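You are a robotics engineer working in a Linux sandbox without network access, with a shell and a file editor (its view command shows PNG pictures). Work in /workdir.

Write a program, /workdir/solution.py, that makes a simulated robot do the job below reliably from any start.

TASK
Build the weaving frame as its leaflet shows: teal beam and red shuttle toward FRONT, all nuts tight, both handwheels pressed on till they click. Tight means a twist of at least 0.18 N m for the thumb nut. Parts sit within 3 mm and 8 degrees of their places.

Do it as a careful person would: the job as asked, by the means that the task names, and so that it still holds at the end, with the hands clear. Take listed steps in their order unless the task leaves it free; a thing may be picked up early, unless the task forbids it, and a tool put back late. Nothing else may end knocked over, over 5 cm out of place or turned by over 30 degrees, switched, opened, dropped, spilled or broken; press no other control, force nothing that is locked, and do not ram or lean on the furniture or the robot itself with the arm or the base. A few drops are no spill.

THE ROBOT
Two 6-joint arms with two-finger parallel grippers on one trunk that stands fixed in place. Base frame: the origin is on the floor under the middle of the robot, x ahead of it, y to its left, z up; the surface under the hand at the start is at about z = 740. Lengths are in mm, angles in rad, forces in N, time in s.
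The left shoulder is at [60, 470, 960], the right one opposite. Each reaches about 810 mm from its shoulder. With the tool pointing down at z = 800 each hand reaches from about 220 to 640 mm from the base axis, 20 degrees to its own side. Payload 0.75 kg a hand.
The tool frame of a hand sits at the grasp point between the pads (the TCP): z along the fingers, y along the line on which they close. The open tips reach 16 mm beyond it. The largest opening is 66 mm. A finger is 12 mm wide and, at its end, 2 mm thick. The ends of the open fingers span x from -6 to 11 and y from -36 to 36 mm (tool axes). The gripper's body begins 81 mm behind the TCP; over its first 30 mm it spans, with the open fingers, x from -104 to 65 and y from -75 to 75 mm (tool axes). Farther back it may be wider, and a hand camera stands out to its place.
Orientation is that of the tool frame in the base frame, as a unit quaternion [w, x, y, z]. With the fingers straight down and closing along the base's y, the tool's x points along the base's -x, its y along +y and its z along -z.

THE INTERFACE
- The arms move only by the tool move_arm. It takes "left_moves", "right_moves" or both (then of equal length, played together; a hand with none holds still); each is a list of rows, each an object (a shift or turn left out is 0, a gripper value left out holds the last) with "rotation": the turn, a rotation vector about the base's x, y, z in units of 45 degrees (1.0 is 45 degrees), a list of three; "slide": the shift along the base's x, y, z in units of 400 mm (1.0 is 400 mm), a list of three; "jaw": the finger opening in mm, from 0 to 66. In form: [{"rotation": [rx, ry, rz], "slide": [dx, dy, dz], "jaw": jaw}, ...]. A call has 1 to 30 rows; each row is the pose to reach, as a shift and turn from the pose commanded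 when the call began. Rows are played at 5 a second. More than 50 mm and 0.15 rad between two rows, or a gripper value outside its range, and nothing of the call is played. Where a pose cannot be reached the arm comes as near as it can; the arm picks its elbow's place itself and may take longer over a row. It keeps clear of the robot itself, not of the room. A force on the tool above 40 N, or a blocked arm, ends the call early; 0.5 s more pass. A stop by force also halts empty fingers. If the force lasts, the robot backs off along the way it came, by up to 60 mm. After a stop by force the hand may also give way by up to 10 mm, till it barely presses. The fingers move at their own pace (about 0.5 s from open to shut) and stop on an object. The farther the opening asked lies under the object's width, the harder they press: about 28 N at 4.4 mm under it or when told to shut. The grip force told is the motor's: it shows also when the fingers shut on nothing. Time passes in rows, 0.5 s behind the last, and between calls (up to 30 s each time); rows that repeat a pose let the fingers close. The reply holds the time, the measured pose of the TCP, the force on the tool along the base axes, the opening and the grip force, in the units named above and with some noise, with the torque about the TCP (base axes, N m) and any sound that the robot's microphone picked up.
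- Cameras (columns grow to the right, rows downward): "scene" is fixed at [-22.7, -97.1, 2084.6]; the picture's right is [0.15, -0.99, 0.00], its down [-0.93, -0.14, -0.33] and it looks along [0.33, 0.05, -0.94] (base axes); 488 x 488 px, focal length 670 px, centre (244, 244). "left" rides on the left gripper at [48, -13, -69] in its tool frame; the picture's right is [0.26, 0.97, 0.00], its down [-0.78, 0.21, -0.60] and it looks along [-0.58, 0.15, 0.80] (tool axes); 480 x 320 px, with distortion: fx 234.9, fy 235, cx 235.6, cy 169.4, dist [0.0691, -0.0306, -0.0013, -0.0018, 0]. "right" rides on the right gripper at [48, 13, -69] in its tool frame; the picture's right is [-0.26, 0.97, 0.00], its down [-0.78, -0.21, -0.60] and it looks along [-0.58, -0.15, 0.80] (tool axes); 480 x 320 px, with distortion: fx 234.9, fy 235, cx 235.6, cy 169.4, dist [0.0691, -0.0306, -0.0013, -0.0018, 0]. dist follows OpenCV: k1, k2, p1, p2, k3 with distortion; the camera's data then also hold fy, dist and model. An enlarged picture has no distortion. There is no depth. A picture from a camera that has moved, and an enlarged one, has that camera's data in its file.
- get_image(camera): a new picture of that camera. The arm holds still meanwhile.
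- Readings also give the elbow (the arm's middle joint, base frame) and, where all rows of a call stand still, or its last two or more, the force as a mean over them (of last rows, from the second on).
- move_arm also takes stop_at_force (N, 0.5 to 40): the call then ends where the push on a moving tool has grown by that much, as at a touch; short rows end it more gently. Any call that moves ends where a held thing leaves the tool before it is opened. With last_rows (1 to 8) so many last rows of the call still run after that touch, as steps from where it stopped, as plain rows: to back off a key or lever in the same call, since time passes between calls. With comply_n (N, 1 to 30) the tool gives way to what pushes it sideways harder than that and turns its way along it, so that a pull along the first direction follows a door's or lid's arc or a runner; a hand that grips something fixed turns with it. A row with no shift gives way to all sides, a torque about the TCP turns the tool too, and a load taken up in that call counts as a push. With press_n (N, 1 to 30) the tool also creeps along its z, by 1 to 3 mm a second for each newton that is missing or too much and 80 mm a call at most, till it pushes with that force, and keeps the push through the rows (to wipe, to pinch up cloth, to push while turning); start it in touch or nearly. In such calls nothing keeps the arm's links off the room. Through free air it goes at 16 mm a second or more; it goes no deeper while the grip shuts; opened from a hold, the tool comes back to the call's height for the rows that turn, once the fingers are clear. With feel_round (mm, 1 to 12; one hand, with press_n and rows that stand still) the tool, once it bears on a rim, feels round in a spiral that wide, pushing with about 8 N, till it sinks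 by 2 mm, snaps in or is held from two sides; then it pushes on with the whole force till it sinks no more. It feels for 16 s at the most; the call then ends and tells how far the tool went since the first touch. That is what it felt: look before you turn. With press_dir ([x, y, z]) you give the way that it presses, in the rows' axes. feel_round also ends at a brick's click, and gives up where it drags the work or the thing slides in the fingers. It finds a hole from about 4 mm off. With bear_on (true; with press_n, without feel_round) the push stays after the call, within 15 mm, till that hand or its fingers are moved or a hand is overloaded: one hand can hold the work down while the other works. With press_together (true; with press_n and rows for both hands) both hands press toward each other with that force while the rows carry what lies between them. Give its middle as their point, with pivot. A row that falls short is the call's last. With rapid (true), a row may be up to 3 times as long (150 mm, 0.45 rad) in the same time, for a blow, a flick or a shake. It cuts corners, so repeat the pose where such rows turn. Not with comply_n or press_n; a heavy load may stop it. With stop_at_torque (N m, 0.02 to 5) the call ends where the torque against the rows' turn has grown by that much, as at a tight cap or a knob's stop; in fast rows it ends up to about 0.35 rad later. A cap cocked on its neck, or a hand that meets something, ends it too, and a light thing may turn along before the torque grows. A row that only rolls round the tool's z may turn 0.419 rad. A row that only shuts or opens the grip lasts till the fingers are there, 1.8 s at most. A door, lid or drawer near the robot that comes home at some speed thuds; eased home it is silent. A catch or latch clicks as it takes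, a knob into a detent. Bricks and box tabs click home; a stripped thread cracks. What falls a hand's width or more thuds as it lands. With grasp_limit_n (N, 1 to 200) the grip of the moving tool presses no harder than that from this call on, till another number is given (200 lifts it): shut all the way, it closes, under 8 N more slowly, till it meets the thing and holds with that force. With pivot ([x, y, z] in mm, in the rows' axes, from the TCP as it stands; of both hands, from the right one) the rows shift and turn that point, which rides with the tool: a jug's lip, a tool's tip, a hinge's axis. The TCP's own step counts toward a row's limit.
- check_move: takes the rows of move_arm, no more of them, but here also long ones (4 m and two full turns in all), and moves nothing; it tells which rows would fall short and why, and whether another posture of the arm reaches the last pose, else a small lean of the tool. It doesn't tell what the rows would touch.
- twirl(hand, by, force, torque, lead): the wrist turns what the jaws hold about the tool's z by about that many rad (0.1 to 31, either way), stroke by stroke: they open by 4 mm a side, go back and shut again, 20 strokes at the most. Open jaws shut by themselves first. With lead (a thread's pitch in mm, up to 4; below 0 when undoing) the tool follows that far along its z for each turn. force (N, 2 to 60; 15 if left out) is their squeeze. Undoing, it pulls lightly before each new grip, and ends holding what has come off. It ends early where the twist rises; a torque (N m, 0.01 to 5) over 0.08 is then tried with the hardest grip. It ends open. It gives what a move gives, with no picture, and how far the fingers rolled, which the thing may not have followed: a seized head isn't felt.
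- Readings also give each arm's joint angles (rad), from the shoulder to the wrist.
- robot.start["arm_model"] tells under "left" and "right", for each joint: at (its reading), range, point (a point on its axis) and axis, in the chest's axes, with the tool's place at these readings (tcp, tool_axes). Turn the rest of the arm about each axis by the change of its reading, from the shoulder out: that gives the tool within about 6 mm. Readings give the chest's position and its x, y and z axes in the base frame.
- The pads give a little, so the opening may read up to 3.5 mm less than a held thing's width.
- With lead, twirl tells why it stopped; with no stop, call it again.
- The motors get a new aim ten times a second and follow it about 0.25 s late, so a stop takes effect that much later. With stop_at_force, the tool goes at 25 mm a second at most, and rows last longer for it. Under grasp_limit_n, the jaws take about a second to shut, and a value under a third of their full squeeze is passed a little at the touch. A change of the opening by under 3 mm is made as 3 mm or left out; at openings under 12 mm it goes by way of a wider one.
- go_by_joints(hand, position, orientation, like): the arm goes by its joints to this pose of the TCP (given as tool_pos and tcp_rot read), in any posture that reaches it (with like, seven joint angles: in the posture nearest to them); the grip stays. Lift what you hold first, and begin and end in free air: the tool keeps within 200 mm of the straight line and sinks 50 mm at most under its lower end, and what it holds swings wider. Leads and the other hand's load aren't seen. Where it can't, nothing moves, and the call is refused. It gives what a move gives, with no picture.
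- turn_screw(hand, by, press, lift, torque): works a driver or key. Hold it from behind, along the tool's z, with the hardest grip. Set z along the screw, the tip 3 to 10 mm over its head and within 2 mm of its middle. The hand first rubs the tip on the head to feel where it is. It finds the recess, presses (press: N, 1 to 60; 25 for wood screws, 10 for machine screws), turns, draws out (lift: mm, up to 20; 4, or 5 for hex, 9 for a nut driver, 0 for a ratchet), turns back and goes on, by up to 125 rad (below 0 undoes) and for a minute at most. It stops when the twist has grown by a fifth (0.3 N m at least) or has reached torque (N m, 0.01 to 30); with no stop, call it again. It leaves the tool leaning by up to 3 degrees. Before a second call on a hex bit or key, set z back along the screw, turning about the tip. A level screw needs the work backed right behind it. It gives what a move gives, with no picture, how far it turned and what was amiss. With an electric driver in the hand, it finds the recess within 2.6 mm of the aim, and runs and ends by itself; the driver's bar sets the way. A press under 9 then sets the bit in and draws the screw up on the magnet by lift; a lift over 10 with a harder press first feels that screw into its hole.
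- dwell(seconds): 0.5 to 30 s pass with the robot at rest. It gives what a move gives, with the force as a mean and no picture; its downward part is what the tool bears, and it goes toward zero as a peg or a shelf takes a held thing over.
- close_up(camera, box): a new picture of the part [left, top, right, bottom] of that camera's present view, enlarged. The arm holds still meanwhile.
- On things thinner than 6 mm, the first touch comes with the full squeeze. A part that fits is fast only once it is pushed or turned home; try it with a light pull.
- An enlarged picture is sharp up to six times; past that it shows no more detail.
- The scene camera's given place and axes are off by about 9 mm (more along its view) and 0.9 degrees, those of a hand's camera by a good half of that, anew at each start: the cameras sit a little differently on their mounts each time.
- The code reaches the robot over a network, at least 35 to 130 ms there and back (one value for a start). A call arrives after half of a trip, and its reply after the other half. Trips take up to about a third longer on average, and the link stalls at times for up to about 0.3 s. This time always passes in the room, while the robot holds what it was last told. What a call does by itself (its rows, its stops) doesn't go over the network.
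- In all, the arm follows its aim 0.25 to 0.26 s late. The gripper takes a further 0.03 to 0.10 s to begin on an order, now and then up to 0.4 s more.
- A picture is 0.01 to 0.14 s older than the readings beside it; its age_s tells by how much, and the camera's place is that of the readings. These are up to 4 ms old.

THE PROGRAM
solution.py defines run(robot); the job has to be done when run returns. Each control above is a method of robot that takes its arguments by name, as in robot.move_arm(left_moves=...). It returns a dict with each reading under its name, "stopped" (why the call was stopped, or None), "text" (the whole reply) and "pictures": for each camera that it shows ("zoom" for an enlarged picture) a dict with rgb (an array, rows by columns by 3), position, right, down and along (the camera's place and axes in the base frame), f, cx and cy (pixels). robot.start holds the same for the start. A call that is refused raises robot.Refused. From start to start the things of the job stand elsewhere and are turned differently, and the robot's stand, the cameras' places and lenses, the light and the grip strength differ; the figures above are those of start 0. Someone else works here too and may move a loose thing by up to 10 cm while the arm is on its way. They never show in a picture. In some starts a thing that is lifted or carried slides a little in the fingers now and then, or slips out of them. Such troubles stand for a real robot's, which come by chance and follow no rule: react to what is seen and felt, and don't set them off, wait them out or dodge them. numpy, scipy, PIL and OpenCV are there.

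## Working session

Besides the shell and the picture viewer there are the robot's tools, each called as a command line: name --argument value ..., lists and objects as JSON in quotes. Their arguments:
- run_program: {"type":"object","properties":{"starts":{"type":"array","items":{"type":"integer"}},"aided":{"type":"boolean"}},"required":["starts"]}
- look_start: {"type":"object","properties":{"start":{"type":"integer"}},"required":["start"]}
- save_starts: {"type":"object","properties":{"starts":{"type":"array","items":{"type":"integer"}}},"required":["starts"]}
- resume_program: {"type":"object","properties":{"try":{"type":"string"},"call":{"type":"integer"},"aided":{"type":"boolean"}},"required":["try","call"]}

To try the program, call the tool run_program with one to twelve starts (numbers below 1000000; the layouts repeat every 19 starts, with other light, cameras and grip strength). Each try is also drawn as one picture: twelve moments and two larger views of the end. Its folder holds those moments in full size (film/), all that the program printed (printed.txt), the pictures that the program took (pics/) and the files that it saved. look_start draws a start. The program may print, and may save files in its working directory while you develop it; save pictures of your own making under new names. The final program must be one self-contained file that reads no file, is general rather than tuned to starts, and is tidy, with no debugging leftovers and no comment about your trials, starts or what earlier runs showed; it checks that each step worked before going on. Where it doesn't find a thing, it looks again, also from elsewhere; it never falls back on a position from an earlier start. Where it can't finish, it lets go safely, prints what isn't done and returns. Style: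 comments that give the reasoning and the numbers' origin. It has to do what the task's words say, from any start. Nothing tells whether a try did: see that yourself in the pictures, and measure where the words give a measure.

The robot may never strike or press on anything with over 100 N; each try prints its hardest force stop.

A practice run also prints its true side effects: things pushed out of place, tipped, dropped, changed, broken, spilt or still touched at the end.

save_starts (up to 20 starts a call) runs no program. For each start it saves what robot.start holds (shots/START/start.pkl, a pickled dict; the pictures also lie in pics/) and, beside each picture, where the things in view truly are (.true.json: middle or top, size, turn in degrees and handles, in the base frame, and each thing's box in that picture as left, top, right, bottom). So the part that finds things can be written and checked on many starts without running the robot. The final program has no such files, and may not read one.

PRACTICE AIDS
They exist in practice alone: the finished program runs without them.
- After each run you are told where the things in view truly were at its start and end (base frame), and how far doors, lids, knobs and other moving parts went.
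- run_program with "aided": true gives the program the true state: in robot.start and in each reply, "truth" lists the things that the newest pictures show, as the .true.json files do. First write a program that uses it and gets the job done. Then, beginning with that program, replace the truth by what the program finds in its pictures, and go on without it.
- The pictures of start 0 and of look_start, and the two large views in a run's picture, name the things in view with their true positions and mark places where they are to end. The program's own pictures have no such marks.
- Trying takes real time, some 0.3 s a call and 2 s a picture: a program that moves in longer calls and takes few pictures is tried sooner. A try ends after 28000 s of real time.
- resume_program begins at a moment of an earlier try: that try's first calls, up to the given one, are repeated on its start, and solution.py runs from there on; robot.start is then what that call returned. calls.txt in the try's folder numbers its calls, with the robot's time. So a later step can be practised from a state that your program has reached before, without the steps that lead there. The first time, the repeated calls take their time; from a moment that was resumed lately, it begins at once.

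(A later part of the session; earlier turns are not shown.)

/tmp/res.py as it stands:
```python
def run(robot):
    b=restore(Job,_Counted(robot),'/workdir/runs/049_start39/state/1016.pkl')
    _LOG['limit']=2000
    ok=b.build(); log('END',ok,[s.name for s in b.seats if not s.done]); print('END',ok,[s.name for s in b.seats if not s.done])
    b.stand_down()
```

```bash
cd /workdir/dev; awk '{c=substr($1,2)+0} c>=940 && c<=991' ../runs/062_start92/log.txt | grep -E "peck|lowered|slid|rubbed|MOVE|TROUBLE|watch|measure heddle|PLAN|found|gripped|look" | sed 's/  */ /g' | cut -c1-125; cat ../src/d_edges.py | sed -n '1,/^def fit(/p'
```

```text
[947 1470s 3910] #148 look right True [-0.3 0.2 -0.1 -1.9 0.2 0.1] 1 0.58
[947 1470s 3910] MOVE heddle right 3.01 to [0. 0.] lean [ 0. -0.71 -0.71]
[950 1477s 3925] #149 look right True [-0.4 -0.2 -0. 0.1 -1.8 -0.9] 2 0.62
[950 1477s 3925] measure heddle 1 tries 5 0.66 [ 0.11 0.61 -0.58 -0.97 -7.27 3.94]
[955 1482s 3931] gripped 7.0 8
[957 1484s 3935] #150 look right True [-0.2 0.2 -0.3 -0.7 0.3 0.1] 1 0.59
[957 1484s 3935] measure heddle 1 tries 0 0.83 [ 0.18 -0.41 0.28 -3.91 0.96 -1.05]
[959 1491s 3945] watch 371 [3.23]
[962 1499s 3955] #151 look left True [ 0.6 0.2 -0.1 -0.8 2.9 -1.5] 2 0.59
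[963 1499s 3956] #152 look right True [ 0.1 0.2 0.1 -0.9 0. 0.6] 0 0.58
[963 1499s 3957] measure heddle 1 tries 0 0.79 [ 0.13 -0.37 0.89 10.86 4.94 -5.74]
[963 1499s 3957] peck 0 height 49.9 True [ 6.52 -1.53 -49.9 -3.45 -2.55 -10.19]
[977 1513s 3980] lowered 24.05 of 29.5 owed 2.59 [ 1.69 2.88 -24.05 9.86 -31.1 0.78] [-2.82 -5.84 0.03]
[978 1513s 3981] #153 look left True [ 0.9 0.3 -0.2 -1.6 1.3 -1.4] 3 0.58
[979 1513s 3982] #154 look right True [-0. -0. 0. -1.3 -0. -0.1] 0 0.57
[979 1513s 3983] measure heddle 1 tries 2 0.73 [ 0.19 -0.22 0.15 2.9 5.16 -5.73]
[979 1513s 3983] peck 1 height 23.73 False [ 1.77 2.62 -23.73 10.14 -30.52 -0.77]
[991 1524s 4021] lowered 4.32 of 0.0 owed 11.3 [-0.34 -1.43 -4.32 -2.75 -2.03 0.58] [ 0.66 -1.28 5.4 ]

# ======================================================================================
# Measuring in pictures: the edges that the shapes predict are looked for across
# themselves, and poses are shifted until both agree. Poses are in the mat's frame.
# ======================================================================================

UNKNOWN = -1
LOG_FLOOR = 12.0  # keeps the grain of dark pixels out of their logarithm


def chroma(rgb):
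    """Two colour coordinates that shading leaves nearly unchanged."""
    v = np.log(rgb + LOG_FLOOR)
    return v @ np.array([[1, -1.5], [0, 3], [-1, -1.5]], v.dtype)


CHROMAS = chroma(PALETTE)
# How far a material's chroma may stray; the last entry is for an unknown background.
TONE_SPREAD = np.array([{"hole": 0.5, "mirror": 0.5, "brass": 0.25, "red": 0.35, "teal": 0.3,
                         "label": 0.25}.get(m, 0.16) for m in MATERIALS] + [9.0])
BRIGHTNESS = np.log(PALETTE.mean(1) + LOG_FLOOR)
TELLTALES = [MATERIALS.index(m) for m in ("hole", "label", "tongue")]


def bluish(rgb):
    """The mat is the only blue thing about."""
    v = cv2.GaussianBlur(rgb, (0, 0), 0.8) + 4
    return (v[..., 2] > 1.12 * v[..., 0]) & (v[..., 2] > 1.04 * v[..., 1]) & (v[..., 2] > 30)


class View:
    """An undistorted picture, the camera's pose, and what rode with the robot then."""

    def __init__(self, picture, T, tint=None):
        raw = picture["rgb"].astype(np.float32)
        self.f, self.T = picture["f"], T
        self.centre = np.array([picture["cx"], picture["cy"]]) - 0.5
        self.size = np.array(raw.shape[1::-1])
        self.blue = bluish(raw)
        self.tint = np.ones(3) if tint is None else tint
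        if self.blue.mean() > 0.04:
            gain = PALETTE[0] / np.median(raw[self.blue], 0)
            self.tint = gain / gain.mean()
        self.rgb = raw * self.tint.astype(np.float32)
        self.riders = []  # the hands and their loads at that moment, as (thing, pose)

    def project(self, points):
        c = (points - self.T[:3, 3]) @ self.T[:3, :3]
        return c[..., :2] / np.maximum(c[..., 2:], 1.0) * self.f + self.centre

    def depth(self, points):
        return (points - self.T[:3, 3]) @ self.T[:3, 2]

    def rays(self, pixels):
        """Rays whose length counts depth along the camera's axis."""
        return np.c_[(pixels - self.centre) / self.f, np.ones(len(pixels))] @ self.T[:3, :3].T

    def holds(self, pixels, margin):
        return ((pixels >= margin) & (pixels <= self.size - 1 - margin)).all(-1)

    def colours(self, pixels, image=None):
        grid = pixels.reshape(len(pixels), -1, 2).astype(np.float32)
        image = self.rgb if image is None else image
        values = cv2.remap(image, grid, None, cv2.INTER_LINEAR, None, cv2.BORDER_REPLICATE)
        return values.reshape(pixels.shape[:-1] + image.shape[2:])

    def stage(self, things):
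        """All that this picture may show, as (thing, pose) pairs."""
        taken = [thing for thing, _ in self.riders]
        return self.riders + [(t, t.T) for t in things if t.holder is None and t not in taken]


def cast(stage, origin, rays):
    """What each ray meets first: depth, place in the stage, material and surface normal."""
    depth = np.full(len(rays), 1e5)
    which, material = np.full((2, len(rays)), UNKNOWN)
    normal = np.zeros((len(rays), 3))
    ways = unit(rays)

    def meets(towards, radius, subset):
        far = np.linalg.norm(towards)
        return far <= radius or ways[subset] @ towards > np.sqrt(far ** 2 - radius ** 2)

    everyone = np.arange(len(rays))
    for k, (thing, T) in enumerate(stage):
        shape = thing.shape
        near = everyone[meets(carry(T, shape.middle) - origin, shape.radius, everyone)].ravel()
        if not len(near):
            continue
        start = (origin - T[:3, 3]) @ T[:3, :3]
        for solid, centre, radius in zip(shape.solids, carry(T, shape.centres), shape.radii):
            chosen = near[meets(centre - origin, radius, near)].ravel()
            if not len(chosen):
                continue
            slope = rays[chosen] @ (T[:3, :3] @ solid.normals.T)
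            slope[slope == 0] = 1e-12
            cross = (solid.offsets - solid.normals @ start) / slope
            entries = np.where(slope < 0, cross, -1e9)
            entry = entries.max(1)
            leave = np.where(slope > 0, cross, 1e9).min(1)
            hit = (entry > 1) & (entry < leave) & (entry < depth[chosen])
            rows = chosen[hit]
            depth[rows], which[rows], material[rows] = entry[hit], k, solid.material
            normal[rows] = solid.normals[entries[hit].argmax(1)] @ T[:3, :3].T
    return depth, which, material, normal


def outline(view, shape, T, spacing):
    """Points on the creases and silhouettes that face the camera, with the direction
    across each in the picture, and the edge that each lies on."""
    sight = (view.T[:3, 3] - T[:3, 3]) @ T[:3, :3] - shape.ends.mean(1)
    facing = (np.einsum("eki,ei->ek", shape.sides, sight) > 0).sum(1)
    edges = np.flatnonzero((facing == 1) | ((facing == 2) & ~shape.round))
    ends = carry(T, shape.ends[edges])
    ahead = view.depth(ends).min(1) > 5
    edges, ends = edges[ahead], ends[ahead]
    along = np.diff(view.project(ends), axis=1)[:, 0]
    # Marks are spread evenly over all edges in a row, so that short facets get their share.
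    bounds = np.r_[0, np.cumsum(np.minimum(np.linalg.norm(along, axis=1), 600))]
    marks = np.arange(spacing / 2, bounds[-1], spacing)
    k = np.searchsorted(bounds, marks) - 1
    share = ((marks - bounds[k]) / (bounds[k + 1] - bounds[k]))[:, None]
    points = ends[k, 0] * (1 - share) + ends[k, 1] * share
    return points, unit(along[k])[:, ::-1] * (1, -1), edges[k]


class Marks:
    """Points on lines of known shape, each with the places across its line where the
    picture shows such a line (found, in px) and how much they look like it (likeness)."""

    STEP = 0.5  # px between the samples of a profile

    def _peaks(self, signal, span):
        """Keeps the signal's maxima that lie within the span, to a fraction of a step."""
        places = (np.arange(signal.shape[1]) - signal.shape[1] // 2) * self.STEP
        before, after = np.roll(signal, 1, 1), np.roll(signal, -1, 1)
        peak = (signal >= before) & (signal > after) & (np.abs(places) < span[:, None])
        peak[:, [0, -1]] = False
        bend = np.minimum(before - 2 * signal + after, -1e-6)
        self.found = places + np.clip((before - after) / bend / 2, -0.5, 0.5) * self.STEP
        self.likeness = self.likeness * peak

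    def pull(self):
        """Pixels that each point moves across its edge per mm of shift in the room."""
        view = self.view
        lean = ((view.project(self.points) - view.centre) * self.across).sum(1) / view.f
        return (np.c_[self.across, -lean] * self.scale[:, None]) @ view.T[:3, :3].T

    def jacobian(self, pivot):
        pull = self.pull()
        return np.c_[pull, np.cross(self.points - pivot, pull)]

    def nearest(self, predicted, blur):
        """For each point the best edge near its predicted offset: offset and weight."""
        weight = self.likeness / (1 + ((self.found - predicted[:, None]) / blur) ** 2) ** 2
        best = weight.argmax(1)[:, None]
        return (np.take_along_axis(v, best, 1)[:, 0] for v in (self.found, weight))


class Edges(Marks):
    """The visible edge points of one thing in one view, and how well each place across
    them looks like the expected edge."""

    def __init__(self, view, stage, thing, reach, spacing=4.0):
        own = [t for t, _ in stage].index(thing)
        self.view, self.T = view, stage[own][1]
        points, across, edge = outline(view, thing.shape, self.T, spacing)
        pixels = view.project(points)
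        inside = view.holds(pixels, 4)
        points, across, pixels, edge = (v[inside] for v in (points, across, pixels, edge))
        depth, n = view.depth(points), len(points)
        # One ray tells whether the edge is hidden, and one to either side what it divides.
        rays = view.rays(np.r_[pixels - 1.5 * across, pixels + 1.5 * across, pixels])
        met, which, material, normal = cast(stage, view.T[:3, 3], rays)
        spots, normal = (rays * met[:, None]).reshape(3, n, 3), normal.reshape(3, n, 3)[:2]
        hidden = met[2 * n:] < depth - 0.6
        met, which, material = (v.reshape(3, n)[:2] for v in (met, which, material))
        crowded = ((which != own) & (met < depth - 3 - 8 * depth / view.f)).any(0)
        bent = (normal[0] * normal[1]).sum(1) < 0.7
        stepped = np.abs(((spots[1] - spots[0]) * normal).sum(2)).min(0) > 1.5
        keep = (~hidden & ~crowded & (which == own).any(0)
                & ((material[0] != material[1]) | bent | stepped))
        self.points, self.across, self.edge = points[keep], across[keep], edge[keep]
        self.material, self.up = material[:, keep], normal[:, keep, 2]
        self.count = len(self.points)
        if self.count:
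            self.scale = view.f / depth[keep]  # px per mm
            self._profile(pixels[keep], reach)

    def _profile(self, pixels, reach):
        """reach: how far to look, in mm."""
        span = np.clip(reach * self.scale, 2.5, 24)
        half = int(span.max() / self.STEP) + 1
        line = np.arange(-half - 5, half + 6) * self.STEP
        middle = pixels[:, None] + self.across[:, None] * line[None, :, None]
        along = (self.across[:, ::-1] * (1, -1))[:, None]
        rgb = sum(self.view.colours(middle + along * s) for s in (-1, 0, 1)) / 3
        slope = np.linalg.norm(rgb[:, 7:-3] - rgb[:, 3:-7], axis=2)
        level = (rgb[:, 7:-3] + rgb[:, 3:-7]).mean(2) / 2
        strength = slope / (level + 30)
        tone = chroma(rgb)
        change = np.linalg.norm(np.diff(CHROMAS[self.material], axis=0)[0], axis=1)
        misfit = 0
        for material, found in zip(self.material, (tone[:, :-10], tone[:, 10:])):
            # Sheen and deep shade make a colour paler.
            pure = CHROMAS[material][:, None]
            share = np.clip((found * pure).sum(2) / (pure ** 2).sum(2), 0.6, 1.1)
            off = np.linalg.norm(found - share[..., None] * pure, axis=2)
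            misfit = misfit + (off / (TONE_SPREAD[material] + 0.12 * change)[:, None]) ** 2
        # Light falls from above, so an upward face is brighter than an upright one. Where the
        # colours differ, they tell more than the brightness does, which shade may reverse.
        bright = BRIGHTNESS[self.material] + 0.5 * np.clip(self.up, 0, 1)
        rise = np.where((self.material == UNKNOWN).any(0), 0, bright[1] - bright[0])
        found_rise = np.log((rgb[:, 9:-1].mean(2) + LOG_FLOOR) / (rgb[:, 1:-9].mean(2) + LOG_FLOOR))
        wrong_way = np.maximum(-found_rise * np.sign(rise)[:, None], 0)
        misfit = misfit + (wrong_way * (np.abs(rise) / (1 + (change / 0.5) ** 2))[:, None] / 0.06) ** 2
        self.likeness = strength ** 2 / (strength ** 2 + 0.15 ** 2) / (1 + misfit / 4) ** 2
        self._peaks(slope, span)
        # Edges between like surfaces often fail to show, and count less.
        self.expect = np.clip(change / 0.6 + np.abs(rise), 0.15, 1.0)
        self.expect[(self.material == MATERIALS.index("mirror")).any(0)] *= 0.6


def settle(rows, prior_step, prior_doubt, reach, step=None):
    """The step that brings marks onto what the pictures show, and its covariance.
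    rows: (marks, jacobian) pairs. Far edges are let go as the estimate firms up."""
    prior = np.linalg.inv(prior_doubt)
    step = np.zeros(len(prior)) if step is None else step
    for share in (0.5, 0.35, 0.25, 0.15, 0.1):
        information, push = prior.copy(), prior @ prior_step
        for marks, slopes in rows:
            blur = np.maximum(share * reach * marks.scale, 0.6)
            found, weight = marks.nearest(slopes @ step, blur[:, None])
            # Neighbouring points share their errors, so each counts as 0.7 px and 0.3 mm.
            weight = weight * marks.expect / (0.7 ** 2 + (0.3 * marks.scale) ** 2)
            information += (slopes.T * weight) @ slopes
            push += slopes.T @ (weight * found)
        step = np.linalg.solve(information, push)
    return step, np.linalg.inv(information)


def agreement(rows, step):
    """About the share of the expected edges that the pictures show; less where only few
    are expected. Holes, the label and a cap's tongue tell which way round a part lies, and
    count extra."""
    seen, expected = np.zeros((2, 1 + len(TELLTALES)))
    for marks, slopes in rows:
        _, weight = marks.nearest(slopes @ step, np.maximum(0.6 * marks.scale, 1.3)[:, None])
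        counts = marks.expect * np.array([np.ones(marks.count)] + [
            (marks.material == material).any(0) for material in TELLTALES])
        seen += counts @ np.minimum(weight / 0.4, 1)
        expected += counts.sum(1)
    extra = (seen[1:] - expected[1:] / 2) / (expected[1:] + 3)
    return seen[0] / (expected[0] + 5) + 0.25 * extra.sum()


def sweep(rows, steps, blur):
    """Tries all these steps and returns the one that lays most marks on likely edges."""
    score = np.zeros(len(steps))
    for marks, slopes in rows:
        some = np.arange(0, marks.count, 1 + marks.count // 150)
        width = max(blur * np.median(marks.scale) / marks.STEP, 1.5)
        spread = cv2.dilate(marks.likeness[some].astype(np.float32), np.ones((1, int(width) | 1)))
        spread = np.pad(cv2.GaussianBlur(spread, (4 * int(width) + 1, 1), width / 2), ((0, 0), (1, 1)))
        places = np.rint(slopes[some] @ steps.T / marks.STEP).astype(int) + spread.shape[1] // 2
        hits = np.take_along_axis(spread, np.clip(places, 0, spread.shape[1] - 1), 1)
        score += marks.expect[some] @ hits * marks.count / len(some)
    return steps[score.argmax()]


def fit(group, views, things, spread, reaches, poses=None, search=None, start=None):
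```

```bash
cd /workdir; ls; ls src dev | head -200; wc src/*.py; cat mk.sh; cat dev/res.sh
```

```text
dev
mk.sh
mont.py
pics
runs
shots
solution.py
src
start0
dev:
all.sh
ba.pkl
ba.py
basic.py
body.pkl
cal011.pkl
cam.py
core.py
devlog.py
diag.py
e1.py
e10.py
e11.py
e12.py
e13.py
e14.py
e15.py
e16.py
e17.py
e18.py
e19.py
e2.py
e20.py
e21.py
e22.py
e23.py
e24.py
e25.py
e26.py
e27.py
e28.py
e3.py
e30.py
e4.py
e40.py
e41.py
e42.py
e43.py
e44.py
e5.py
ed.py
full.py
geo0_T.pkl
grid0.py
grip0.pkl
lg.sh
mounts0.pkl
off.py
plot.py
pshapes.py
replay.py
res.sh
show.py
sim.py
slat.py
src_bak1
src_bak2
src_bak3
src_bak4
src_bak5
stats.py
sv0.pkl
sv23.pkl
sv24.pkl
sv25.pkl
sv26.pkl
sv27.pkl
sv29.pkl
sv31.pkl
sv34.pkl
sv36.pkl
t1.py
t10.py
t11.py
t12.py
t13.py
t14.py
t15.py
t16.py
t17.py
t18.py
t19.py
t2.py
t20.py
t21.py
t22.py
t23.py
t24.py
t25.py
t26.py
t27.py
t28.py
t29.py
t3.py
t30.py
t31.py
t32.py
t33.py
t34.py
t35.py
t36.py
t37.py
t38.py
t39.py
t4.py
t40.py
t41.py
t42.py
t43.py
t44.py
t45.py
t46.py
t47.py
t48.py
t49.py
t5.py
t50.py
t6.py
t60.py
t61.py
t62.py
t7.py
t70.py
t71.py
t72.py
t73.py
t74.py
t75.py
t76.py
t77.py
t78.py
t8.py
t80.py
t81.py
t82.py
t83.py
t84.py
t85.py
t86.py
t87.py
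t88.py
t89.py
t9.py
t90.py
t91.py
t92.py
t93.py
t94.py
t95.py
t96.py
v.py
v5.py
vv.py
x.py
zm.py
zp.py
zz.py

src:
a_geometry.py
b_solids.py
b_things.py
c_kinematics.py
d_edges.py
e_locate.py
f_room.py
g_search.py
h_arm.py
i_bench.py
j_grasps.py
k_handling.py
l_fastening.py
m_dragging.py
n_job.py
    82    269   2115 src/a_geometry.py
    97    581   4477 src/b_solids.py
   100    679   4921 src/b_things.py
   124    784   5959 src/c_kinematics.py
   293   1998  15133 src/d_edges.py
   233   1572  12239 src/e_locate.py
    96    598   4963 src/f_room.py
   216   1554  11840 src/g_search.py
   341   2350  18421 src/h_arm.py
   268   1897  15494 src/i_bench.py
   266   1897  13874 src/j_grasps.py
   467   3522  27200 src/k_handling.py
   231   1536  12381 src/l_fastening.py
   304   2106  17646 src/m_dragging.py
   263   1482  12935 src/n_job.py
  3381  22825 179598 total
#!/bin/bash
# development build: sources + log helper + an experiment
cd /workdir; cat src/*.py dev/devlog.py $@ > solution.py
#!/bin/bash
# res.sh run call : build a resume of that checkpoint
d=$(ls -d /workdir/runs/$1* | head -1)
cat > /tmp/res.py <<E
def run(robot):
    b=restore(Job,_Counted(robot),'$d/state/$2.pkl')
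    $3
    ok=b.build(); log('END',ok,[s.name for s in b.seats if not s.done]); print('END',ok,[s.name for s in b.seats if not s.done])
    b.stand_down()
E
/workdir/mk.sh /tmp/res.py; echo $(basename $d) $2
```

```bash
cd /workdir; cat src/m_dragging.py; cat dev/t94.py
```

```text
# ======================================================================================
# Sliding the frame. Some seats lie beyond either arm, the far nuts nearly always, so a
# hand takes the frame by a side and draws it over the mat. Here places on the mat are
# complex numbers, and a pose is a place and a heading of length one.
# ======================================================================================

HANDLES = [-98.0, -46.5, -15.5, 15.5, 46.5, 98.0]  # places along a side
GYRATION = 125.0  # the lever of the base's friction against turning
GRIP_LEVER = 40.0  # the grip holds 0.6 N m and the frame drags with 9 N; two thirds are used
STRIDE, STRIDES = 10.0, 14
LEAD = 25.0  # the arm is soft: its aim has to be so far ahead before the frame follows
WRIST_REACH = 585.0  # from the shoulder, with the elbow still well bent
FOOTPRINT = np.array([115 + 86j, -115 + 86j, -115 - 97j, 115 - 97j])  # the wheels included
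# A corner sinks once its stud is over the mat's edge, and then it catches on the way back.
STUDS = np.array([complex(*corner) for corner in CORNERS])
CAUGHT = 22.0  # N; a free drag reads 17 at the most, and at 23 the mat comes along
# What a seat that comes within reach is worth, and what it costs to get there.
SEAT_WORTH, DRAG_COST, BLOCKER_COST = 3.5, 2.0, 2.5


def planar(points):
    return points[..., 0] + 1j * points[..., 1]


def spatial(places):
    return np.stack([places.real, places.imag, 0 * places.real], -1)


def on_mat(places, headings):
    """How far each stud stays from the mat's near and far edges, at these poses."""
    return MAT_HALF[0] - np.abs((np.asarray(places)[..., None] + np.asarray(headings)[..., None] * STUDS).real)


def drag_path(handle, way, share):
    """The base's poses, from its own frame, as a handle draws it with its middle going one
    way and the grip bearing that share of its torque: friction's limit is an ellipsoid."""
    rate = 0.0
    for _ in range(4):
        torque = share * GRIP_LEVER * np.hypot(1, GYRATION * rate)
        rate = ((handle.conjugate() * way).imag + torque) / GYRATION ** 2 + 1e-9
    headings = np.exp(1j * rate * STRIDE * np.arange(STRIDES + 1) / abs(way + 1j * rate * handle))
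    return way * (headings - 1) / (1j * rate), headings


class Stand:
    """A pose of the frame, the drags that lead to it and the loose parts that are in their way."""

    def __init__(self, place, heading, legs, blockers):
        self.place, self.heading, self.legs, self.blockers = place, heading, legs, blockers
        self.T = flat(place.real, place.imag, 0, np.angle(heading))
        self.score = self.serves = None


class DragPlanner:
    def __init__(self, bench, stuck):
        """stuck: the loose parts that cannot be cleared away."""
        self.bench, self.to_base = bench, inverse(bench.base.T)
        self.shoulders = np.array([arm.shoulder for arm in bench.arms])
        self.bare = bench.heights(bench.parts)
        self.framed = bench.heights(bench.loose)
        lying = [part for part in bench.loose if part.holder is None and part not in bench.aboard]
        self.movable = [part for part in lying if part.name in PARKING and part not in stuck]
        fixed = [solid.corners for solid in SHAPES["mat"].solids[1:]]
        fixed += [carry(part.T, part.shape.corners) for part in lying if part not in self.movable]
        movable = [carry(part.T, part.shape.corners) for part in self.movable]
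        # Each obstacle is a few points, marked with a bit: the first for all that is fixed.
        self.points, self.bits = [], []
        for bit, outline in [(1, c) for c in fixed] + [(2 << k, c) for k, c in enumerate(movable)]:
            box_corners = cv2.boxPoints(cv2.minAreaRect(outline[:, :2].astype(np.float32)))
            ring = planar(np.r_[box_corners, box_corners[:1]])
            for a, b in zip(ring, ring[1:]):
                some = np.linspace(a, b, 2 + int(abs(b - a) / (60 if bit == 1 else 25)))[1:]
                self.points += list(some)
                self.bits += [bit] * len(some)
        self.points, self.bits = np.array(self.points), np.array(self.bits + [1] * 3)
        self._list_drags()
        self.seats = [(seat, self._ways_to(seat)) for seat in bench.seats if seat.part is None]

    def wrists(self, tools):
        """For tool poses in the room: the wrists' places on the base, and how far over the
        mat from a shoulder they may be."""
        points = backed_off(tools, HOVER)[:, :3, 3] - HAND * tools[:, :3, 2]
        rise = points[:, 2] - self.shoulders[0, 2]
        return planar(carry(self.to_base, points)), np.sqrt(WRIST_REACH ** 2 - rise ** 2)

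    def _list_drags(self):
        self.handles, paths, wrists, reaches, spots = [], [], [], [], []
        for side in (part for part in self.bench.frame if part.name == "side"):
            heights = self.bench.heights(self.bench.loose + [side])
            for x in HANDLES:
                tools = side.T @ np.array([g[0] for g in grasps_at((x, 0, 33), EY, 20, ASLANT)])
                cost, openings = squeeze(tools, 20, heights)
                wrist, reach = self.wrists(tools)
                reach[np.isinf(cost)] = 0
                for angle, share in itertools.product(range(0, 360, 30), (-1, 0, 1)):
                    self.handles.append((self.to_base @ tools, cost, openings))
                    spots.append(planar(carry(self.to_base @ side.T, (x, 0, 0))))
                    paths.append(drag_path(spots[-1], np.exp(1j * angle * DEG), share))
                    wrists.append(wrist[::2])
                    reaches.append(np.maximum(reach[::2], reach[1::2]))
        self.paths, self.grips, self.reaches = np.array(paths), np.array(wrists), np.array(reaches)
        self.spots = np.array(spots)

    def _ways_to(self, seat):
        """For each arm: the wrist's places, reaches and costs with which it can serve a seat."""
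        bench, grasps = self.bench, GRASPS[seat.name]
        stance = bench.base.T @ seat.last_held
        tools = stance @ grasps.twins @ grasps.poses[:, None]
        setting = holds(None, seat.name, [stance], self.framed, seat.grasps)[0]
        setting += 1.5 * (1 + tools[..., 2, 2])
        parts = [part for part in bench.loose if part.name == seat.name]
        ways = []
        for arm in bench.arms:
            taking = np.full(len(tools), MOVE_COST if seat.name in PARKING else np.inf)
            for part in parts:
                if part.holder is None:
                    taking = np.minimum(taking, holds(arm, seat.name, [part.T], self.bare)[0].min(1))
                elif part.holder is arm:
                    taking[part.grasp] = 0
            cost = (setting + taking[:, None]).ravel()
            order = np.argsort(cost)[:np.isfinite(cost).sum()]
            wrist, reach = self.wrists(tools.reshape(-1, 4, 4)[order])
            _, first = np.unique(np.round(wrist / 20), return_index=True)
            ways.append((wrist[first], reach[first], cost[order][first]))
        return ways

    def judge(self, places, headings):
        """For poses of the frame: the worth of the seats that can be served there, in their
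        order, less a little for how far off the next is; and whether any can be served."""
        worth, count = np.zeros((2, len(places)))
        going = np.ones(len(places), bool)
        shoulders = (planar(self.shoulders)[:, None] - places) / headings
        for _, group in itertools.groupby(self.seats, lambda pair: pair[0].step):
            shorts = []
            for seat, ways in group:
                gain, short = np.zeros(len(places)), np.full(len(places), 400.0)
                for own, other, (wrist, reach, cost) in zip(shoulders, shoulders[::-1], ways):
                    beyond, soft = np.abs(own[:, None] - wrist) - reach, 0
                    if seat.name == "wheel":  # the other hand, leaning, reaches 100 mm farther
                        spot = 15.5 * np.sign(seat.T[0, 3]) + STUD_Y * 1j
                        beyond = np.maximum(beyond, np.abs(other - spot)[:, None] - WRIST_REACH - 70)
                        soft = softness(planar(seat.T[:3, 3]) - own)[:, None]
                        beyond = np.maximum(beyond, 80 * (soft + 0.15 - self.bench.softest))
                    gains = SEAT_WORTH - cost + beyond.clip(-30) / -60 - 0.5 * np.maximum(soft - 3, 0)
                    gains = np.maximum(gains, 0.5) * (beyond < 0)
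                    gain = np.maximum(gain, gains.max(1, initial=0))
                    short = np.minimum(short, beyond.min(1, initial=400))
                worth += gain * going
                count += (short < 0) * going
                shorts.append(np.maximum(short, 0))
            worth -= np.sum(shorts, 0) / 50 * going
            going &= np.max(shorts, 0) == 0
        return worth, count > 0

    def clearances(self, places, headings):
        """How far the frame stays from each obstacle point and each bound, at these poses."""
        points = (self.points - places[..., None]) * headings[..., None].conj()
        points = np.maximum.reduce([points.real - FOOTPRINT[0].real, FOOTPRINT[2].real - points.real,
                                    points.imag - FOOTPRINT[0].imag, FOOTPRINT[2].imag - points.imag])
        corners = (places[..., None] + headings[..., None] * FOOTPRINT).real
        plate = self.bench.arms[0].model.stand()[0, 3] + PLATE_FRONT
        bounds = [corners.min(-1) - plate, LEAFLET - corners.max(-1), on_mat(places, headings).min(-1)]
        return np.concatenate([points, np.stack(bounds, -1)], -1)

    def follow_on(self, stand):
        """The poses that one more drag leads to: places, headings, blockers, drags, strides."""
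        places = stand.place + stand.heading * self.paths[:, 0]
        headings = stand.heading * self.paths[:, 1]
        able = np.zeros(places.shape, bool)
        for arm, shoulder in zip(self.bench.arms, planar(self.shoulders)):
            apart_ = np.abs(((shoulder - places) / headings)[..., None] - self.grips[:, None])
            within = np.logical_and.accumulate(apart_ < self.reaches[:, None], 1).any(2)
            able |= within & (arm.load is None)
        # With the tool upright, the plate keeps a hand's aim some 235 mm ahead of the robot.
        hands = places + headings * self.spots[:, None]
        aims = spatial(hands + LEAD / STRIDE * np.diff(hands, prepend=hands[:, :1]))
        able &= carry(inverse(self.bench.arms[0].model.stand()), aims)[..., 0] > 235
        if not stand.legs:
            # The next drag shuns the handles that have just failed. A corner that has sunk can
            # be lifted back only from near by.
            for spot in self.bench.bad_handles[-2:]:
                able &= np.abs(self.spots - planar(spot))[:, None] > 10
            room = on_mat(stand.place, stand.heading)
            able &= (np.abs(self.spots - STUDS[room.argmin()])[:, None] < 85) | (room.min() > 0)
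        # The frame keeps 12 mm from everything, or at least comes no nearer than it is.
        least = np.minimum(self.clearances(np.array(stand.place), np.array(stand.heading)) - 0.5, 12)
        bits = np.ones(places.shape, int)
        bits[able] = np.bitwise_or.reduce(self.bits * (self.clearances(places[able], headings[able]) < least), -1)
        bits[:, 0] = stand.blockers
        bits = np.bitwise_or.accumulate(bits, 1)
        drags, strides = np.nonzero((bits & 1 == 0) & (np.arange(STRIDES + 1) > 2))
        return places[drags, strides], headings[drags, strides], bits[drags, strides], drags, strides

    def stands(self, width, depth=5):
        """Poses worth going to, best first, from a beam search over drags."""
        base = self.bench.base.T
        front = [Stand(planar(base[:3, 3]), np.exp(1j * yaw_of(base)), [], 0)]
        worth, serves = self.judge(np.array([front[0].place]), np.array([front[0].heading]))
        front[0].score, front[0].serves = worth[0], serves[0]
        found = list(front)
        for level in range(1, depth + 1) if len(self.paths) else ():
            ends = [self.follow_on(stand) for stand in front]
            if not ends:
                break
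            parents = np.repeat(np.arange(len(front)), [len(end[0]) for end in ends])
            places, headings, bits, drags, strides = (np.concatenate(c) for c in zip(*ends))
            cost = DRAG_COST * level + 0.02 * strides + BLOCKER_COST * sum(
                bits >> k & 1 for k in range(1, len(self.movable) + 1))
            order = thinned(places, headings, cost, 8.0)
            worth, serves = self.judge(places[order], headings[order])
            score, before, front = worth - cost[order], front, []
            picks = thinned(places[order], headings[order], -score, 25.0)[:width]
            for k, value, good in zip(order[picks], score[picks], serves[picks]):
                parent = before[parents[k]]
                front.append(Stand(places[k], headings[k],
                                   parent.legs + [(parent, drags[k], strides[k])], bits[k]))
                front[-1].score, front[-1].serves = value, good
            found += front
        return sorted((stand for stand in found if stand.serves), key=lambda stand: -stand.score)

    def track(self, leg):
        """The base's poses along a drag."""
        stand, drag, strides = leg
        return stand.T @ np.array([flat(p.real, p.imag, 0, np.angle(h))
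                                   for p, h in self.paths[drag].T[:strides + 1]])

    def grip_for(self, leg, heights):
        """The best arm, grasp (in the base's frame) and opening for a drag, or None."""
        track, (grasps, price, openings) = self.track(leg), self.handles[leg[1]]
        tools = track[:, None] @ grasps
        led = tools[-1:].copy()
        led[..., :3, 3] += LEAD / STRIDE * (tools[-1] - tools[-2])[:, :3, 3]
        tools = np.r_[tools, led].reshape(-1, 4, 4)
        clear = heights.clear(tools, np.r_[BODY_SKIN, finger_points(38)], 6.0)
        clear[-len(grasps):] = True
        choices = []
        for arm in (arm for arm in self.bench.arms if arm.load is None):
            cost = np.where(clear, strain(arm, tools), np.inf).reshape(-1, len(grasps)).max(0) + price
            rolls = arm.model.joints(tools)[:, 5].reshape(-1, len(grasps))
            cost[np.ptp(rolls, axis=0) > np.pi] = np.inf
            choices += [(cost.min(), arm, grasps[cost.argmin()], openings[cost.argmin()])]
        best = min(choices, key=lambda choice: choice[0])
        return best[1:] if np.isfinite(best[0]) else None


def thinned(places, headings, cost, cell):
    """The cheapest pose in each cell of so many mm, cheapest first."""
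    order = np.argsort(cost)
    cells = np.rint(np.c_[places.real, places.imag, 120 * np.angle(headings)][order] / cell)
    return order[np.sort(np.unique(cells @ (1e6, 1e3, 1), return_index=True)[1])]


class Dragging(Fastening):
    def drag(self, arm, grasp, opening, track):
        """Takes the frame by a side and draws it along a track of poses."""
        self.travel(arm, arm.model.joints(backed_off(self.base.T @ grasp, HOVER)), opening)
        view = arm.look()
        if not self.measure_frame(view):
            raise Trouble("the frame is not where it was", self.base)
        self.check_mat(view)
        self.bad_handles.append(carry(grasp, PINCH))
        self.reach_for(arm, self.base, grasp)
        arm.grip(0)
        width = arm.opening
        if abs(width - 19.5) > 3:
            raise Trouble(f"the fingers shut to {width} mm on the frame", self.base)

        def hand():
            """The fingertips' place and the heading of their closing line."""
            return flat(*carry(arm.tool, PINCH), np.arctan2(arm.tool[1, 1], arm.tool[0, 1]))

        held = inverse(self.base.T) @ hand()
        marks = track @ held
        for _ in range(len(marks) + 12):
            # The aim is led on by whatever is missing to the next mark.
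            misses = gap(hand(), marks)
            nearest = np.linalg.norm(misses[:, :2], axis=1).argmin()
            step = misses[min(nearest + 1, len(marks) - 1)] * (1, 1, 0, 0, 0, 1)
            pull, T = np.linalg.norm(arm.force[:2]), hand() @ inverse(held)
            log('   drag', nearest, step[[0, 1, 5]] * [1, 1, 1e3], arm.force, arm.torque[2], arm.opening, misses[0, 2])  #DEV
            if arm.opening > width + 2 or pull > CAUGHT or np.linalg.norm(step[:2]) < 3:
                break
            # It is neither lifted nor pressed down, unless it sticks at the mat's edge.
            if pull > 15 and on_mat(planar(T[:3, 3]), np.exp(1j * yaw_of(T))).min() < 8 and misses[0, 2] > -5:
                step = 0.25 * step + (0, 0, 4, 0, 0, 0)
            else:
                step[2] = np.clip(0.4 * arm.force[2] - 0.4, -2, 2)
            tool = inverse(arm.bias) @ nudge(hand(), 0.9 * step) @ inverse(hand()) @ arm.tool
            change = arm.model.joints(tool) - arm.q
            if arm.spare(arm.aim + change) < -0.02 or arm.jog(change, 2)["stopped"]:
                break
        arm.ease()
        T = hand() @ inverse(held)
        self.put_frame(flat(*T[:2, 3], 0, yaw_of(T)))
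        log('  dragged', gap(track[-1], self.base.T)[[0, 1, 5]] * [1, 1, 1e3])  #DEV
        self.let_go(arm, opening)
        self.measure(self.frame, [arm.look()], doubt_of(2, 0.15, 0.04, 2))
        self.find_frame(arm)
        log('  measured', gap(track[-1], self.base.T)[[0, 1, 5]] * [1, 1, 1e3])  #DEV
        missing, whole = (apart(self.base.shape, T, track[-1]) for T in (self.base.T, track[0]))
        if missing > max(0.6 * whole, 20):
            raise Trouble("the frame does not follow the hand")
        self.bad_handles.clear()
# kinematic dry run of the wheel step from the first wheel checkpoint of each run
from t60 import *
import time
def dry(b,until='wheel',limit=14):
    out=[]
    def drag(arm,grasp,opening,track): b.put_frame(track[-1]); out.append('D')
    def carry_out(move):
        p=move.part
        if p.holder: p.holder.load=None; p.holder=None
        if move.seat is None: p.T=move.goal; out.append('P'+p.name[0])
        else:
            out.append(f'{move.arm.name[0]}{p.name[:2]}'+(f'({b.softness(move.arm,move.seat):.1f})' if p.name=='wheel' else ''))
            p.T=b.base.T@move.seat.T; b.put_in(p,move.seat); move.seat.done=True
    b.drag=drag; b.carry_out=carry_out
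    for k in range(limit):
        if not b.due or (until and b.due[0].name!=until): break
        try: b.advance()
        except Trouble as e: out.append('!'+str(e)); break
    return ' '.join(out)
if __name__=='__main__':
  for d in sys.argv[1:]:
    d='/workdir/runs/'+d
    for c in sorted(int(os.path.basename(f)[:-4]) for f in glob.glob(d+'/state/*.pkl')):
        s=pickle.load(open(f'{d}/state/{c}.pkl','rb'))
        if sum(s['done'])==12: break
    else: continue
    res=[]
    for soft in (4.3,99):
        b=full(f'{d}/state/{c}.pkl'); b.softest=soft; t=time.time()
        res.append(dry(b)+f' [{time.time()-t:.0f}s]')
    print(d[-11:],c,' || '.join(res),flush=True)
```

```bash
cd /workdir; ./mk.sh; python -m py_compile solution.py && echo ok; cat dev/t60.py; ls runs | tail -30; ls runs/062_start89/state | sort -n | head -50 | tr '\n' ' '
```

```text
ok
from off import *
import off
def full(path):
    b=load_full(path,Job); d=pickle.load(open(path,'rb'))
    for p,s in zip(b.parts,d['parts']):
        for k,v in s.items():
            if k not in('holder','seat'): setattr(p,k,v)
    for s,f in zip(b.seats,d['done']): s.done=f
    for s,f in zip(b.seats,d['tried']): s.tried=f
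    b.surveyed=True
    for a in b.arms: a.opening=38 if a.load else 66
    return b
if __name__=='__main__':
  for run,c in (('47',973),('48',1001),('56',1266)):
    b=full(f'/workdir/runs/049_start{run}/state/{c}.pkl')
    m=b.best_move(False); arm=m.arm; wheel=m.part; seat=m.seat
    goal,op=b.best_twin(arm,b.base.T@seat.T)
    place=twin_like('wheel',b.base.T@shift(y=-24)@seat.T,goal); T=place@inverse(wheel.T)
    q=arm.model.joints(T); H=b.heights()
    print(run,b.base.T[:3,3],yaw_of(b.base.T)/DEG,'q',q,'spare',arm.spare(q),arm.reaches(goal@inverse(wheel.T)),'room',H.room(T[None],arm.outline()),H.room(T[None],BODY_SKIN),arm.q, T[:3,3])
060_start76
060_start77
060_start78
060_start79
060_start80
060_start81
060_start82
060_start83
060_start84
060_start85
060_start86
060_start87
061_start76
061_start77
061_start82
061_start83
061_start84
061_start87
062_start88
062_start89
062_start90
062_start91
062_start92
062_start93
062_start94
062_start95
062_start96
062_start97
062_start98
062_start99
71.pkl 102.pkl 123.pkl 148.pkl 179.pkl 213.pkl 249.pkl 294.pkl 312.pkl 355.pkl 375.pkl 413.pkl 433.pkl 455.pkl 492.pkl 514.pkl 578.pkl 608.pkl 685.pkl 705.pkl 736.pkl 769.pkl 789.pkl 814.pkl 885.pkl 916.pkl 936.pkl 961.pkl 1032.pkl 1070.pkl 1112.pkl 1166.pkl 1314.pkl 1364.pkl 
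```

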